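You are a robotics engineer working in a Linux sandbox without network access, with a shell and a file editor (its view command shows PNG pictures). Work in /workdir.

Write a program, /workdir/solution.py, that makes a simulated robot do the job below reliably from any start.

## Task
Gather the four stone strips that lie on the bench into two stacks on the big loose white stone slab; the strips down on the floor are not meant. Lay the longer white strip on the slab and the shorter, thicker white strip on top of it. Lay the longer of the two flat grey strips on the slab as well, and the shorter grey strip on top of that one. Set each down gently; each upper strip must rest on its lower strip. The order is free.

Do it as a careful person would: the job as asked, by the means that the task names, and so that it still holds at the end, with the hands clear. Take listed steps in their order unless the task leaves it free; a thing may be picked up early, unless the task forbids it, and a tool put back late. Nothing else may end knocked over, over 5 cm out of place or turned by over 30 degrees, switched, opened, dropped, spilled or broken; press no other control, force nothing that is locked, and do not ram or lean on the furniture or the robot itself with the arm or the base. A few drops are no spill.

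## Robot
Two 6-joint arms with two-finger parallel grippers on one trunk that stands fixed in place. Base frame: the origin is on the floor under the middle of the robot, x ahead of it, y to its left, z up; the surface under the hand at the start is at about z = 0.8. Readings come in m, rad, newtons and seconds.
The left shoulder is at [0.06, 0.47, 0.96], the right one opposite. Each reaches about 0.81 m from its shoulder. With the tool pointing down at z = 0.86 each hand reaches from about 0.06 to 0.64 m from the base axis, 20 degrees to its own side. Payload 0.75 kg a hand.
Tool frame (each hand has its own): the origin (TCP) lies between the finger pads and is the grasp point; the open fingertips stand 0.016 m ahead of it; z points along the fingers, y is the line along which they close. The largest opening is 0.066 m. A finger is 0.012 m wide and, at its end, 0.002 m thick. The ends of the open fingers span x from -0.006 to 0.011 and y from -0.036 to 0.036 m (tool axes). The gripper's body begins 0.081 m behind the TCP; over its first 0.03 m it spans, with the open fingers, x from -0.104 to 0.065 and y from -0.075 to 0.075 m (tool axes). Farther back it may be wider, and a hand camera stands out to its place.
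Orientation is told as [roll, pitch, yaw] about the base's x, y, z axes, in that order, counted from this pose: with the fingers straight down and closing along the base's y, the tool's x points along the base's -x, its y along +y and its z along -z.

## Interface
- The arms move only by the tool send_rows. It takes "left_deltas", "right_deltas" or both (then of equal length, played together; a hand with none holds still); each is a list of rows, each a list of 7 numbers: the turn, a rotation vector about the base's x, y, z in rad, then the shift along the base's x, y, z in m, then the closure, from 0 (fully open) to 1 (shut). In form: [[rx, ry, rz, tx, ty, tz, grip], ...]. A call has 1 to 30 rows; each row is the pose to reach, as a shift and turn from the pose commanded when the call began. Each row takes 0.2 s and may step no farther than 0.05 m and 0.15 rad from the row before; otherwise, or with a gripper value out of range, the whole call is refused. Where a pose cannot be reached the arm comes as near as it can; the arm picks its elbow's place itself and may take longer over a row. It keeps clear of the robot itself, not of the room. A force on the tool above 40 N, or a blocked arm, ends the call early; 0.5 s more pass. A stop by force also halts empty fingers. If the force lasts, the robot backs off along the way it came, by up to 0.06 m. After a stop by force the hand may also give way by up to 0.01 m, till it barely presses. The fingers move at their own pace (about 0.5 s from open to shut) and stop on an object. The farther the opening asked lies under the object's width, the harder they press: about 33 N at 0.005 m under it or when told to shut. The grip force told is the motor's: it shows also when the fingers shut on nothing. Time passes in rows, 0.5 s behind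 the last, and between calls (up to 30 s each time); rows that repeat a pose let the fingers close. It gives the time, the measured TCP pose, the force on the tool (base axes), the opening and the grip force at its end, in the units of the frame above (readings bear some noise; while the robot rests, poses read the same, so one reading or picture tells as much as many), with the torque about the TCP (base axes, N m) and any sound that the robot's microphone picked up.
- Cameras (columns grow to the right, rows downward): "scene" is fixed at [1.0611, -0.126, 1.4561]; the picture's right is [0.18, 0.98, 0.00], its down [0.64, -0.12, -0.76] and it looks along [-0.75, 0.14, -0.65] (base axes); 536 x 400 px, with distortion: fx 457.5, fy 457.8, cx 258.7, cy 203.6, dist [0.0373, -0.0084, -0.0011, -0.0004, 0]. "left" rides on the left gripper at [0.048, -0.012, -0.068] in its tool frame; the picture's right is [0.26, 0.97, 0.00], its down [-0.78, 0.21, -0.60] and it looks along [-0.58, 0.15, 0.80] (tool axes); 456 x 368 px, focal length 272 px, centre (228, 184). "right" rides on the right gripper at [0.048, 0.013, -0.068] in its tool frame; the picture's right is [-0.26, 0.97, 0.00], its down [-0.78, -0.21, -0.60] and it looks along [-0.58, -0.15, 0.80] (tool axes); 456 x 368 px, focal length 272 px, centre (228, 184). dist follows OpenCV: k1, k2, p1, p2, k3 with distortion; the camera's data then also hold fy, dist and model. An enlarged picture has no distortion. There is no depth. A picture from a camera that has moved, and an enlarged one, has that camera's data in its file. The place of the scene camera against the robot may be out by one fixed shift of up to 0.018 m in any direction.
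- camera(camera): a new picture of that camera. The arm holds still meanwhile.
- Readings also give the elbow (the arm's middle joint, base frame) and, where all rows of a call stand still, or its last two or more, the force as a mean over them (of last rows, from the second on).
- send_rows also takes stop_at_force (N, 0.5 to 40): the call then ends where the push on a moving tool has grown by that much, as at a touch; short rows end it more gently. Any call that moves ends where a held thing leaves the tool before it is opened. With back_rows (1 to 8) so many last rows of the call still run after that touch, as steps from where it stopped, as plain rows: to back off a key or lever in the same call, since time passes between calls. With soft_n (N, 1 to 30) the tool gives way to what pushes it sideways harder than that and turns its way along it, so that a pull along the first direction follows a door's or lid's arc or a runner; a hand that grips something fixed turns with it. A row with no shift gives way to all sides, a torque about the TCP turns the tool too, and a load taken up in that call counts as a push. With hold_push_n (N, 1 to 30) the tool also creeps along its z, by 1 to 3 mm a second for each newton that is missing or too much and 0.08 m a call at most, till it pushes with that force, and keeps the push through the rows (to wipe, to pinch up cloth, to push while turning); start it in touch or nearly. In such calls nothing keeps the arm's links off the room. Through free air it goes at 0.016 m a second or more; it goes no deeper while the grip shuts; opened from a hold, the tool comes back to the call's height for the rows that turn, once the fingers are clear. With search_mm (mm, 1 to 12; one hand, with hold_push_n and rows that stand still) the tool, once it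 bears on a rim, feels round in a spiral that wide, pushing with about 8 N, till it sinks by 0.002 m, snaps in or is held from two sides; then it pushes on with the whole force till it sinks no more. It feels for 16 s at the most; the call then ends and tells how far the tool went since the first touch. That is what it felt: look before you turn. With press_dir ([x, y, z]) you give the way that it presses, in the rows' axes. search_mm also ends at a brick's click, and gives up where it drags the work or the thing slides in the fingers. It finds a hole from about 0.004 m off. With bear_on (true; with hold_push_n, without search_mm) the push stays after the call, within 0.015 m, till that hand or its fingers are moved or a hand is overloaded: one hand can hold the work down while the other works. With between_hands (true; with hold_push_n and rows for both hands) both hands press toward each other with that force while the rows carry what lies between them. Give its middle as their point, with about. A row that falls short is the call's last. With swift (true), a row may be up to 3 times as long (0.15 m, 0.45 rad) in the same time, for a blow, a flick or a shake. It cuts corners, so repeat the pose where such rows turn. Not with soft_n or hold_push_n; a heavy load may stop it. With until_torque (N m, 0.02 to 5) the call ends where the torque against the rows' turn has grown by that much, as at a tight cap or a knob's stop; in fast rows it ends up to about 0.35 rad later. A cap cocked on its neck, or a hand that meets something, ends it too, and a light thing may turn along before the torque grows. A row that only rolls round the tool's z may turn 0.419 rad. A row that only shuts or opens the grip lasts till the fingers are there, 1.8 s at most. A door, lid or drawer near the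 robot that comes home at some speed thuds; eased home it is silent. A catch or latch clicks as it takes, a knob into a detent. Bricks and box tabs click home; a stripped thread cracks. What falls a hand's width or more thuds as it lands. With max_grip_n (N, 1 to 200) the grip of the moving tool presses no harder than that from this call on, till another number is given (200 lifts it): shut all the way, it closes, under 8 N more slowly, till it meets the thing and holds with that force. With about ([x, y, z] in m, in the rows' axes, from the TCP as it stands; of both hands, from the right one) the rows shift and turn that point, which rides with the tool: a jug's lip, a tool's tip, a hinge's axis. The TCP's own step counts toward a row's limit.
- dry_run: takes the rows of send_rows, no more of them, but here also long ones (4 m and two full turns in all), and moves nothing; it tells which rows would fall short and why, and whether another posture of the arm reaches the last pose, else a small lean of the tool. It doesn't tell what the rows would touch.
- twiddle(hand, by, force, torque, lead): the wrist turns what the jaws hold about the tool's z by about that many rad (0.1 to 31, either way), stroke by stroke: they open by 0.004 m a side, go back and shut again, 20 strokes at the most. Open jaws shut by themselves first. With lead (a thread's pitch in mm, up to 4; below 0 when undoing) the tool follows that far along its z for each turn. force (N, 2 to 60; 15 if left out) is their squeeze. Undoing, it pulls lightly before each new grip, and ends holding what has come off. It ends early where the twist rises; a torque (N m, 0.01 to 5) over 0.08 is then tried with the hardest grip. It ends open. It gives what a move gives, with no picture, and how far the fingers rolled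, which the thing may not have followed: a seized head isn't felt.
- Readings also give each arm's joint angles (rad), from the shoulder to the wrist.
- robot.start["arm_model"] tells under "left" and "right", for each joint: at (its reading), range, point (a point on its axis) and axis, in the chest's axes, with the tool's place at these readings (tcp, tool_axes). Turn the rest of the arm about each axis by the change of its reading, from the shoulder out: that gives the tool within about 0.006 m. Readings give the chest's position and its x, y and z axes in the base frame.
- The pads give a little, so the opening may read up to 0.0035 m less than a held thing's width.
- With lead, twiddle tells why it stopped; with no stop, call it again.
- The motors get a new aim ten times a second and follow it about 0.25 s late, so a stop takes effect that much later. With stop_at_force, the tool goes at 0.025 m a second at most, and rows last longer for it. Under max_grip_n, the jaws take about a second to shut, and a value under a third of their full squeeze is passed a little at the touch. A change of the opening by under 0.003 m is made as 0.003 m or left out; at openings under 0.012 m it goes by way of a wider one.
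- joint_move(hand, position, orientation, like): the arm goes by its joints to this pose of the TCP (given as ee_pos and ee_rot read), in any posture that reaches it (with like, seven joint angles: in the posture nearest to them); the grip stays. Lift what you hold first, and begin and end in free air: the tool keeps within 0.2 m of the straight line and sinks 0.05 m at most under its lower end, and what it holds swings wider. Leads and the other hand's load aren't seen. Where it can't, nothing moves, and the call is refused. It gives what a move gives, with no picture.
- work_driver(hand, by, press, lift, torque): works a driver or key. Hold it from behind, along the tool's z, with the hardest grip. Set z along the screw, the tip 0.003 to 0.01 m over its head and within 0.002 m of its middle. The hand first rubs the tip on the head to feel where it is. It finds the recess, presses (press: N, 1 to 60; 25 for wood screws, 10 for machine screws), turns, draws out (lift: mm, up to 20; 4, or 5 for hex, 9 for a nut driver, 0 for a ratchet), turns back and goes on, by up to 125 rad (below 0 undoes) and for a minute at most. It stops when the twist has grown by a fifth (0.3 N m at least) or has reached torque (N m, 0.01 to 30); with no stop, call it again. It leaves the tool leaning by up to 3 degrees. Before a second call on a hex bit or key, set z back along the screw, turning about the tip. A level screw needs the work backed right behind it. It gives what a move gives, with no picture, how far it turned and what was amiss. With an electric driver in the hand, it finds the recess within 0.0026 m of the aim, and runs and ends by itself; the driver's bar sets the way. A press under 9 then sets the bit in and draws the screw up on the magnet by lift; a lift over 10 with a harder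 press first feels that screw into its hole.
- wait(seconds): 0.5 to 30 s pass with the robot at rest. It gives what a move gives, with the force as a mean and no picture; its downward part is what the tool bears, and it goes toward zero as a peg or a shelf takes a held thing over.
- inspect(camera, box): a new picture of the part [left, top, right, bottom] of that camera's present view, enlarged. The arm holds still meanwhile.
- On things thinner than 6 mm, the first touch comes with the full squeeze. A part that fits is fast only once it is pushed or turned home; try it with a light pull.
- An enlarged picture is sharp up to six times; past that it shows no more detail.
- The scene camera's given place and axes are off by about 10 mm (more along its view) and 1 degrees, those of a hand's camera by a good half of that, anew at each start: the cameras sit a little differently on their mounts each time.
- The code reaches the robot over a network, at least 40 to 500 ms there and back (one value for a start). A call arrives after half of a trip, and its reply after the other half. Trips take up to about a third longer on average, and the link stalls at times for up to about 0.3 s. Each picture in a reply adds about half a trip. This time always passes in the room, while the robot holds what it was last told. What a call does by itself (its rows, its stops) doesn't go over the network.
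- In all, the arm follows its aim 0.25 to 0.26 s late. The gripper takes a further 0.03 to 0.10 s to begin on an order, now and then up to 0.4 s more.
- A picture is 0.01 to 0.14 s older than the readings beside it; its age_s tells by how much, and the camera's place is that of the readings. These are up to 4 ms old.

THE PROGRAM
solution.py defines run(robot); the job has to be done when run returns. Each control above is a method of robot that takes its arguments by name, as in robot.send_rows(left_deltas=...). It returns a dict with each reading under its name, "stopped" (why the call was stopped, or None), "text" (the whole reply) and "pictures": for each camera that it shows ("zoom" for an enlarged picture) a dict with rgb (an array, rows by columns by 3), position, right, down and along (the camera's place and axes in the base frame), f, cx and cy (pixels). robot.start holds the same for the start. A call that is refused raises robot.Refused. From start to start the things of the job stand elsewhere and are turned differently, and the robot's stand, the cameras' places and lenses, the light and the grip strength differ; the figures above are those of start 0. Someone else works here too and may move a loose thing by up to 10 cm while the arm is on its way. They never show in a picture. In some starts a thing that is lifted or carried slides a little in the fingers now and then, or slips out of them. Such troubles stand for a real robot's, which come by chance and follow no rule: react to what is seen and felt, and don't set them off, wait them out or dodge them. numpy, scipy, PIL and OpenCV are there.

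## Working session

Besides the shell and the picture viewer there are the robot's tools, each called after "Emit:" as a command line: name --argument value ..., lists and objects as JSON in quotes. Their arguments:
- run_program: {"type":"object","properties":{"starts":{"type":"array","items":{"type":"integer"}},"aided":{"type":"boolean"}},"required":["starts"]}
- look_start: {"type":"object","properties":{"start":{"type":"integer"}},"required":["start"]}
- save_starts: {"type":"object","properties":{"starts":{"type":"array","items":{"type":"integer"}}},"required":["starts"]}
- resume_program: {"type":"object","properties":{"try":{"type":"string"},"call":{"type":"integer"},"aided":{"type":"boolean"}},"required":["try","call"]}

Start 0 reads:
t: 0.0
left_ee_pos: [0.3245, 0.1423, 1.0247]
left_ee_rot: [0.01, 0.007, -0.002]
left_contact_force: [0.3, 1.0, -0.2]
left_moment: [0.07, 0.03, 0.01]
left_grip_width: 0.066
left_grasp_force: 0.0
left_joint angles: [0.892, 0.222, 0.0, 1.401, 0.0, 1.532, 0.89]
left_elbow: [0.1382, 0.3739, 1.2399]
right_ee_pos: [0.3241, -0.1437, 1.0515]
right_ee_rot: [-0.005, 0.005, 0.001]
right_contact_force: [-0.2, -0.4, -0.1]
right_moment: [-0.03, -0.04, -0.02]
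right_grip_width: 0.066
right_grasp_force: 0.0
right_joint angles: [0.89, 0.213, 0.0, 1.321, 0.002, 1.614, 0.888]
right_elbow: [0.1371, -0.3751, 1.2409]
chest position: [-0.0, 0.0001, 0.96]
chest axes: [[1.0, 0.0, 0.0], [0.0, 1.0, 0.0], [0.0, 0.0, 1.0]]
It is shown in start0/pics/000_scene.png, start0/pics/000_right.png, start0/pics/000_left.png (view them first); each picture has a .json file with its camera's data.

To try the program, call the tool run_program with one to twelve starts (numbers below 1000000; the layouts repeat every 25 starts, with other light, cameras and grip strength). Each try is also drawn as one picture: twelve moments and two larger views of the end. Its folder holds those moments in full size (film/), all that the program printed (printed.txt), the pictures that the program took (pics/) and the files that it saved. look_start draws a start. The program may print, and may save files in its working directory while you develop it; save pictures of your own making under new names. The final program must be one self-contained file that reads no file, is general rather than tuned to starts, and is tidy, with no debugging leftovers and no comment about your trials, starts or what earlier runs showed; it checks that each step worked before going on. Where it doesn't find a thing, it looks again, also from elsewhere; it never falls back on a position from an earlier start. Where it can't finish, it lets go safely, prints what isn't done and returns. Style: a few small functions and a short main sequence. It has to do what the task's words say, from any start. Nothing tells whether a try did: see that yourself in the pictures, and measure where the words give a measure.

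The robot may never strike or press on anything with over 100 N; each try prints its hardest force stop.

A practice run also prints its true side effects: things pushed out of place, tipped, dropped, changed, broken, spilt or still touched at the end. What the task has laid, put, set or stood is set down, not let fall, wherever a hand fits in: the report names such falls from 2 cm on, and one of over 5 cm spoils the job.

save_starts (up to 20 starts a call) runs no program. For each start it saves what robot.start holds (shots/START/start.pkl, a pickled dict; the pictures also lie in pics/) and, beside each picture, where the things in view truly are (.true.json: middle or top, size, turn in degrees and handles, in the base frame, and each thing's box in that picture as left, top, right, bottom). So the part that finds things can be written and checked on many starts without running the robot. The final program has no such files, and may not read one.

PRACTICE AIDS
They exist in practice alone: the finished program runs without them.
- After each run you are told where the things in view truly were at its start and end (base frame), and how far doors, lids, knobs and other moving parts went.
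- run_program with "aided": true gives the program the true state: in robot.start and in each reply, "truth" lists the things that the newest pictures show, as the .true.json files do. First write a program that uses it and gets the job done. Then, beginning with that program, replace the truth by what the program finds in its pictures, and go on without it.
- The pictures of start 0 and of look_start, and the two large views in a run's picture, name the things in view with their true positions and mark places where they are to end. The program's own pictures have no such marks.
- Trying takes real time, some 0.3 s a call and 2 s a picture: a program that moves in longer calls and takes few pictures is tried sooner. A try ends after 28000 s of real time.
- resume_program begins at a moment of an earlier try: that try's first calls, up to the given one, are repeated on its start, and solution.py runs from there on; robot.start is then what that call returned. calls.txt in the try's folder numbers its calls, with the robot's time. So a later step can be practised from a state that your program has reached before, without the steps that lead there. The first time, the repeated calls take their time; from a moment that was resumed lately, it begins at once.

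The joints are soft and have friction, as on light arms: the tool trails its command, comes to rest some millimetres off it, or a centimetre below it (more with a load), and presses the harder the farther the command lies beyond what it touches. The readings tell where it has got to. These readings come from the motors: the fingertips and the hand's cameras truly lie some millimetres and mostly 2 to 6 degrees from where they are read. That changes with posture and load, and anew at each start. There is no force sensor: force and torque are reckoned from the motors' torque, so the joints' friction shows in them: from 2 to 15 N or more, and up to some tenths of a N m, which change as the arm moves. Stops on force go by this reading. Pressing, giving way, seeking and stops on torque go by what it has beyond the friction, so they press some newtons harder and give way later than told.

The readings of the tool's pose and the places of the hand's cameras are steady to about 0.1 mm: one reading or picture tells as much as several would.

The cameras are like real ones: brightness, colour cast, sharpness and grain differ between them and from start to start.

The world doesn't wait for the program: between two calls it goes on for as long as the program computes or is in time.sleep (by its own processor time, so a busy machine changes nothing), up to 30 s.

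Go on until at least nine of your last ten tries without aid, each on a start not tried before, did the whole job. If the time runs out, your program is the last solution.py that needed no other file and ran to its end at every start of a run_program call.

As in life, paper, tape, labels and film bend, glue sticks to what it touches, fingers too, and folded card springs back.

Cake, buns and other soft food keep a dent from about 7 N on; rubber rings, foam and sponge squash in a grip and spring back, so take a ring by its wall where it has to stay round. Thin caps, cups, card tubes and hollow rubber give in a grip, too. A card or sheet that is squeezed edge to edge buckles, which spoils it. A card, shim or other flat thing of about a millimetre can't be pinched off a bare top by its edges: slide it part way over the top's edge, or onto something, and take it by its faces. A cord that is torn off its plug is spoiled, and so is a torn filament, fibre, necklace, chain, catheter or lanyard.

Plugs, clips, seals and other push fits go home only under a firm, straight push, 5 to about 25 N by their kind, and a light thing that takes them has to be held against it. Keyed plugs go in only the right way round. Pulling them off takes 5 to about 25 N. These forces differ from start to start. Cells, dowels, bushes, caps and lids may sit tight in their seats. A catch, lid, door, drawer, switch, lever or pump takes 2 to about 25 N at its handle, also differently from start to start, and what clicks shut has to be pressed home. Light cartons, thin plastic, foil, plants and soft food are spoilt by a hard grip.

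```bash
cd /workdir; ls -laR . | head -50; cat start0/pics/*.json; nproc; free -g; python3 -c "import cv2, scipy, numpy; print(cv2.__version__, scipy.__version__, numpy.__version__)"
```

```text
.:
total 16
drwxr-xr-x  4 agent agent 4096 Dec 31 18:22 .
drwxr-xr-x 22 root  root  4096 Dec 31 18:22 ..
drwxr-xr-x  2 agent agent 4096 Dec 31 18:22 pics
drwxr-xr-x  3 agent agent 4096 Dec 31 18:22 start0

./pics:
total 8
drwxr-xr-x 2 agent agent 4096 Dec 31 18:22 .
drwxr-xr-x 4 agent agent 4096 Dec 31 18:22 ..

./start0:
total 12
drwxr-xr-x 3 agent agent 4096 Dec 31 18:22 .
drwxr-xr-x 4 agent agent 4096 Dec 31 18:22 ..
drwxr-xr-x 2 agent agent 4096 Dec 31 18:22 pics

./start0/pics:
total 872
drwxr-xr-x 2 agent agent   4096 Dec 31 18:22 .
drwxr-xr-x 3 agent agent   4096 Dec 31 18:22 ..
-rw-r--r-- 1 agent agent    195 Jan  1  1970 000_left.json
-rw-r--r-- 1 agent agent 264752 Jan  1  1970 000_left.png
-rw-r--r-- 1 agent agent    199 Jan  1  1970 000_right.json
-rw-r--r-- 1 agent agent 236489 Jan  1  1970 000_right.png
-rw-r--r-- 1 agent agent    275 Jan  1  1970 000_scene.json
-rw-r--r-- 1 agent agent 366016 Jan  1  1970 000_scene.png
{"position": [0.2777, 0.1283, 1.0925], "right": [-0.2543, 0.967, 0.011], "down": [0.7792, 0.1981, 0.5946], "along": [0.5728, 0.1598, -0.804], "f": 272.0, "cx": 228.0, "cy": 184.0, "age_s": 0.067}{"position": [0.2774, -0.1306, 1.1192], "right": [0.2551, 0.9669, -0.0066], "down": [0.7782, -0.2013, 0.595], "along": [0.5739, -0.157, -0.8037], "f": 272.0, "cx": 228.0, "cy": 184.0, "age_s": 0.064}{"position": [1.0611, -0.126, 1.4561], "right": [0.1838, 0.983, 0.0], "down": [0.6409, -0.1199, -0.7582], "along": [-0.7453, 0.1394, -0.652], "f": 457.5, "cx": 258.7, "cy": 203.6, "fy": 457.8, "dist": [0.0373, -0.0084, -0.0011, -0.0004, 0], "model": "radial", "age_s":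 0.086}2
               total        used        free      shared  buff/cache   available
Mem:               3           0           3           0           0           3
Swap:              0           0           0
4.12.0 1.16.1 2.3.5
```

View /workdir/start0/pics/000_scene.png

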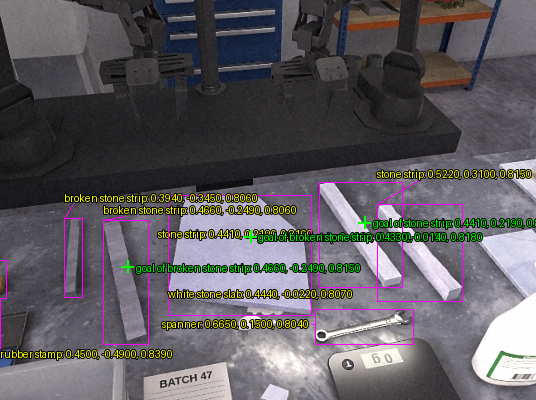

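View /workdir/start0/pics/000_right.png

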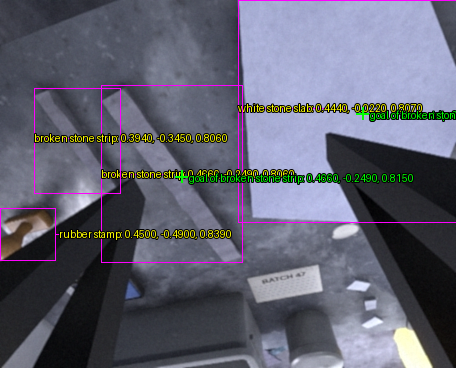

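View /workdir/start0/pics/000_left.png

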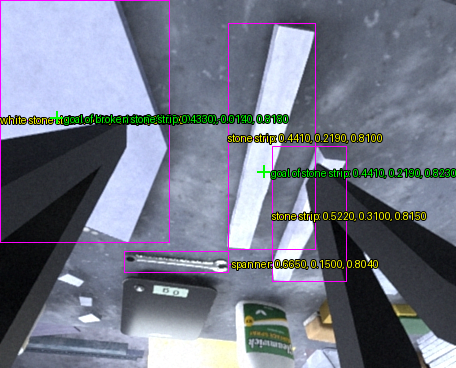

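Emit:
save_starts --starts '[0,1,2,3,4,5,6,7,8,9,10,11,12,13,14,15,16,17,18,19]'

```text
shots/0: start.pkl, pics/000_scene.true.json, pics/000_right.true.json, pics/000_left.true.json
shots/1: start.pkl, pics/000_scene.true.json, pics/000_right.true.json, pics/000_left.true.json
shots/2: start.pkl, pics/000_scene.true.json, pics/000_right.true.json, pics/000_left.true.json
shots/3: start.pkl, pics/000_scene.true.json, pics/000_right.true.json, pics/000_left.true.json
shots/4: start.pkl, pics/000_scene.true.json, pics/000_right.true.json, pics/000_left.true.json
shots/5: start.pkl, pics/000_scene.true.json, pics/000_right.true.json, pics/000_left.true.json
shots/6: start.pkl, pics/000_scene.true.json, pics/000_right.true.json, pics/000_left.true.json
shots/7: start.pkl, pics/000_scene.true.json, pics/000_right.true.json, pics/000_left.true.json
shots/8: start.pkl, pics/000_scene.true.json, pics/000_right.true.json, pics/000_left.true.json
shots/9: start.pkl, pics/000_scene.true.json, pics/000_right.true.json, pics/000_left.true.json
shots/10: start.pkl, pics/000_scene.true.json, pics/000_right.true.json, pics/000_left.true.json
shots/11: start.pkl, pics/000_scene.true.json, pics/000_right.true.json, pics/000_left.true.json
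shots/12: start.pkl, pics/000_scene.true.json, pics/000_right.true.json, pics/000_left.true.json
shots/13: start.pkl, pics/000_scene.true.json, pics/000_right.true.json, pics/000_left.true.json
shots/14: start.pkl, pics/000_scene.true.json, pics/000_right.true.json, pics/000_left.true.json
shots/15: start.pkl, pics/000_scene.true.json, pics/000_right.true.json, pics/000_left.true.json
shots/16: start.pkl, pics/000_scene.true.json, pics/000_right.true.json, pics/000_left.true.json
shots/17: start.pkl, pics/000_scene.true.json, pics/000_right.true.json, pics/000_left.true.json
shots/18: start.pkl, pics/000_scene.true.json, pics/000_right.true.json, pics/000_left.true.json
shots/19: start.pkl, pics/000_scene.true.json, pics/000_right.true.json, pics/000_left.true.json
```

```bash
cd /workdir; ls shots/0 shots/0/pics; cat shots/0/pics/000_scene.true.json; echo; python3 -c "
import pickle
d=pickle.load(open('shots/0/start.pkl','rb'))
for k,v in d.items():
    if k=='pictures':
        for c,p in v.items(): print(c,{a:(b.shape if hasattr(b,'shape') and a=='rgb' else b) for a,b in p.items()})
    else: print(k,repr(v))
"
```

```text
shots/0:
pics
start.pkl

shots/0/pics:
000_left.json
000_left.png
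000_left.true.json
000_right.json
000_right.png
000_right.true.json
000_scene.json
000_scene.png
000_scene.true.json
{"time_s": 0.0, "things": [{"name": "stone strip", "centre": [0.441, 0.219, 0.81], "size": [0.297, 0.034, 0.02], "yaw": 6.0, "tilt": 0, "foot_top_z": [0.8, 0.82], "box": [319, 182, 402, 287]}, {"name": "white stone slab", "centre": [0.444, -0.022, 0.807], "size": [0.315, 0.254, 0.015], "yaw": 169.0, "tilt": 0, "foot_top_z": [0.8, 0.815], "box": [168, 195, 311, 315]}, {"name": "stone strip", "centre": [0.522, 0.31, 0.815], "size": [0.239, 0.026, 0.03], "yaw": 7.0, "tilt": 0, "foot_top_z": [0.8, 0.83], "box": [377, 204, 462, 301]}, {"name": "broken stone strip", "centre": [0.466, -0.249, 0.806], "size": [0.301, 0.034, 0.012], "yaw": 10.0, "tilt": 0, "foot_top_z": [0.8, 0.812], "box": [103, 220, 148, 344]}, {"name": "broken stone strip", "centre": [0.394, -0.345, 0.806], "size": [0.201, 0.02, 0.012], "yaw": -177.0, "tilt": 0, "foot_top_z": [0.8, 0.812], "box": [64, 218, 82, 297]}, {"name": "spanner", "centre": [0.665, 0.15, 0.804], "size": [0.174, 0.03, 0.009], "yaw": 94.0, "tilt": 1, "foot_top_z": [0.798, 0.809], "handles": [[0.666, 0.151, 0.804]], "box": [315, 309, 413, 344]}, {"name": "rubber stamp", "centre": [0.45, -0.49, 0.839], "size": [0.062, 0.032, 0.078], "yaw": 90.0, "tilt": 0, "foot_top_z": [0.8, 0.878], "handles": [[0.45, -0.49, 0.861]], "box": [-22, 260, 6, 298]}]}
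stopped None
text 't: 0.0\nleft_ee_pos: [0.3245, 0.1423, 1.0247]\nleft_ee_rot: [0.01, 0.007, -0.002]\nleft_contact_force: [0.3, 1.0, -0.2]\nleft_moment: [0.07, 0.03, 0.01]\nleft_grip_width: 0.066\nleft_grasp_force: 0.0\nleft_joint angles: [0.892, 0.222, 0.0, 1.401, 0.0, 1.532, 0.89]\nleft_elbow: [0.1382, 0.3739, 1.2399]\nright_ee_pos: [0.3241, -0.1437, 1.0515]\nright_ee_rot: [-0.005, 0.005, 0.001]\nright_contact_force: [-0.2, -0.4, -0.1]\nright_moment: [-0.03, -0.04, -0.02]\nright_grip_width: 0.066\nright_grasp_force: 0.0\nright_joint angles: [0.89, 0.213, 0.0, 1.321, 0.002, 1.614, 0.888]\nright_elbow: [0.1371, -0.3751, 1.2409]\nchest position: [-0.0, 0.0001, 0.96]\nchest axes: [[1.0, 0.0, 0.0], [0.0, 1.0, 0.0], [0.0, 0.0, 1.0]]'
t 0.0
left_ee_pos [0.3245, 0.1423, 1.0247]
left_ee_rot [0.01, 0.007, -0.002]
left_contact_force [0.3, 1.0, -0.2]
left_moment [0.07, 0.03, 0.01]
left_grip_width 0.066
left_grasp_force 0.0
left_joint angles [0.892, 0.222, 0.0, 1.401, 0.0, 1.532, 0.89]
left_elbow [0.1382, 0.3739, 1.2399]
right_ee_pos [0.3241, -0.1437, 1.0515]
right_ee_rot [-0.005, 0.005, 0.001]
right_contact_force [-0.2, -0.4, -0.1]
right_moment [-0.03, -0.04, -0.02]
right_grip_width 0.066
right_grasp_force 0.0
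right_joint angles [0.89, 0.213, 0.0, 1.321, 0.002, 1.614, 0.888]
right_elbow [0.1371, -0.3751, 1.2409]
chest position [-0.0, 0.0001, 0.96]
chest axes [[1.0, 0.0, 0.0], [0.0, 1.0, 0.0], [0.0, 0.0, 1.0]]
scene {'position': array([ 1.0611, -0.126 ,  1.4561]), 'right': array([0.1838, 0.983 , 0.    ]), 'down': array([ 0.6409, -0.1199, -0.7582]), 'along': array([-0.7453,  0.1394, -0.652 ]), 'f': 457.5, 'cx': 258.7, 'cy': 203.6, 'fy': 457.8, 'dist': array([ 0.0373, -0.0084, -0.0011, -0.0004,  0.    ]), 'model': 'radial', 'age_s': 0.086, 'rgb': (400, 536, 3)}
right {'position': array([ 0.2774, -0.1306,  1.1192]), 'right': array([ 0.2551,  0.9669, -0.0066]), 'down': array([ 0.7782, -0.2013,  0.595 ]), 'along': array([ 0.5739, -0.157 , -0.8037]), 'f': 272.0, 'cx': 228.0, 'cy': 184.0, 'age_s': 0.064, 'rgb': (368, 456, 3)}
left {'position': array([0.2777, 0.1283, 1.0925]), 'right': array([-0.2543,  0.967 ,  0.011 ]), 'down': array([0.7792, 0.1981, 0.5946]), 'along': array([ 0.5728,  0.1598, -0.804 ]), 'f': 272.0, 'cx': 228.0, 'cy': 184.0, 'age_s': 0.067, 'rgb': (368, 456, 3)}
arm_model {'left': {'at': [0.89186, 0.22096, 0.0, 1.40063, 0.0, 1.53222, 0.88959], 'range': [[-3.05433, 3.05433], [-1.81514, 1.22173], [0.0, 0.0], [0.03491, 3.10669], [-3.05433, 3.05433], [-1.8326, 2.19911], [-3.05433, 3.05433]], 'point': [[0.06, 0.47, -0.048], [0.06, 0.47, 0.0], [0.06, 0.47, 0.0], [0.1378, 0.3736, 0.2796], [0.2632, 0.2181, 0.2695], [0.3259, 0.1404, 0.2644], [0.3251, 0.1414, 0.1596]], 'axis': [[0.0, 0.0, -1.0], [0.7783, 0.6279, 0.0], [0.0, 0.0, 0.0], [0.7783, 0.6279, 0.0], [-0.6271, 0.7773, 0.0509], [0.7783, 0.6279, 0.0001], [0.0077, -0.0096, 0.9999]], 'slides': [False, False, False, False, False, False, False], 'tcp': [0.3245, 0.1423, 0.0646], 'tool_axes': [[-1.0, 0.0015, 0.0069], [0.0015, 1.0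, 0.0096], [-0.0069, 0.0096, -0.9999]]}, 'right': {'at': [0.89029, 0.21328, 0.0, 1.32156, 0.00105, 1.61513, 0.8882], 'range': [[-3.05433, 3.05433], [-1.81514, 1.22173], [0.0, 0.0], [0.03491, 3.10669], [-3.05433, 3.05433], [-1.8326, 2.19911], [-3.05433, 3.05433]], 'point': [[0.06, -0.47, -0.0481], [0.06, -0.47, 0.0], [0.06, -0.47, 0.0], [0.1366, -0.3754, 0.2806], [0.2623, -0.22, 0.2878], [0.3252, -0.1424, 0.2914], [0.3246, -0.143, 0.1866]], 'axis': [[0.0, 0.0, 1.0], [-0.7773, 0.6292, 0.0], [0.0, 0.0, 0.0], [-0.7773, 0.6292, 0.0], [0.6288, 0.7768, 0.0359], [-0.7773, 0.6291, 0.001], [-0.0061, -0.006, -1.0]], 'slides': [False, False, False, False, False, False, False], 'tcp': [0.3241, -0.1436, 0.0916], 'tool_axes': [[-1.0, -0.0014, 0.0053], [-0.0014, 1.0, -0.006], [-0.0053, -0.006, -1.0]]}}
```

```bash
cd /workdir; python3 -c "
import json
for s in range(20):
    th={}
    for c in ['scene','left','right']:
        for t in json.load(open(f'shots/{s}/pics/000_{c}.true.json'))['things']:
            th[(t['name'],tuple(t['centre']))]=t
    print('--',s, json.load(open(f'shots/{s}/pics/000_scene.json'))['position'])
    for t in th.values(): print('   ',t['name'],t['centre'],t['size'],t['yaw'],t['tilt'],t['foot_top_z'])
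"
python3 -c "
from PIL import Image
for k in range(2):
    W=Image.new('RGB',(536*3,400*4))
    for i in range(12):
        s=k*12+i
        if s<20: W.paste(Image.open(f'shots/{s}/pics/000_scene.png'),((i%3)*536,(i//3)*400))
    W.save(f'/tmp/m{k}.png')
"
```

```text
-- 0 [1.0611, -0.126, 1.4561]
    stone strip [0.441, 0.219, 0.81] [0.297, 0.034, 0.02] 6.0 0 [0.8, 0.82]
    white stone slab [0.444, -0.022, 0.807] [0.315, 0.254, 0.015] 169.0 0 [0.8, 0.815]
    stone strip [0.522, 0.31, 0.815] [0.239, 0.026, 0.03] 7.0 0 [0.8, 0.83]
    broken stone strip [0.466, -0.249, 0.806] [0.301, 0.034, 0.012] 10.0 0 [0.8, 0.812]
    broken stone strip [0.394, -0.345, 0.806] [0.201, 0.02, 0.012] -177.0 0 [0.8, 0.812]
    spanner [0.665, 0.15, 0.804] [0.174, 0.03, 0.009] 94.0 1 [0.798, 0.809]
    rubber stamp [0.45, -0.49, 0.839] [0.062, 0.032, 0.078] 90.0 0 [0.8, 0.878]
-- 1 [0.8114, 0.6697, 1.4585]
    stone strip [0.4, 0.25, 0.81] [0.297, 0.034, 0.02] 180.0 0 [0.8, 0.82]
    white stone slab [0.383, 0.016, 0.807] [0.315, 0.254, 0.015] 158.0 0 [0.8, 0.815]
    stone strip [0.286, 0.4, 0.815] [0.239, 0.026, 0.03] -77.0 0 [0.8, 0.83]
    broken stone strip [0.476, -0.242, 0.806] [0.301, 0.034, 0.012] -7.0 0 [0.8, 0.812]
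    broken stone strip [0.346, -0.397, 0.806] [0.201, 0.02, 0.012] 14.0 0 [0.8, 0.812]
    spanner [0.615, 0.15, 0.804] [0.174, 0.03, 0.009] 94.0 1 [0.798, 0.809]
    rubber stamp [0.4, -0.49, 0.839] [0.062, 0.032, 0.078] 90.0 0 [0.8, 0.878]
    batch card [0.67, -0.15, 0.801] [0.127, 0.076, 0.002] 90.0 0 [0.8, 0.802]Traceback (most recent call last):
  File "<string>", line 9, in <module>
    for t in th.values(): print('   ',t['name'],t['centre'],t['size'],t['yaw'],t['tilt'],t['foot_top_z'])
                                                            ~^^^^^^^^
KeyError: 'size'
```

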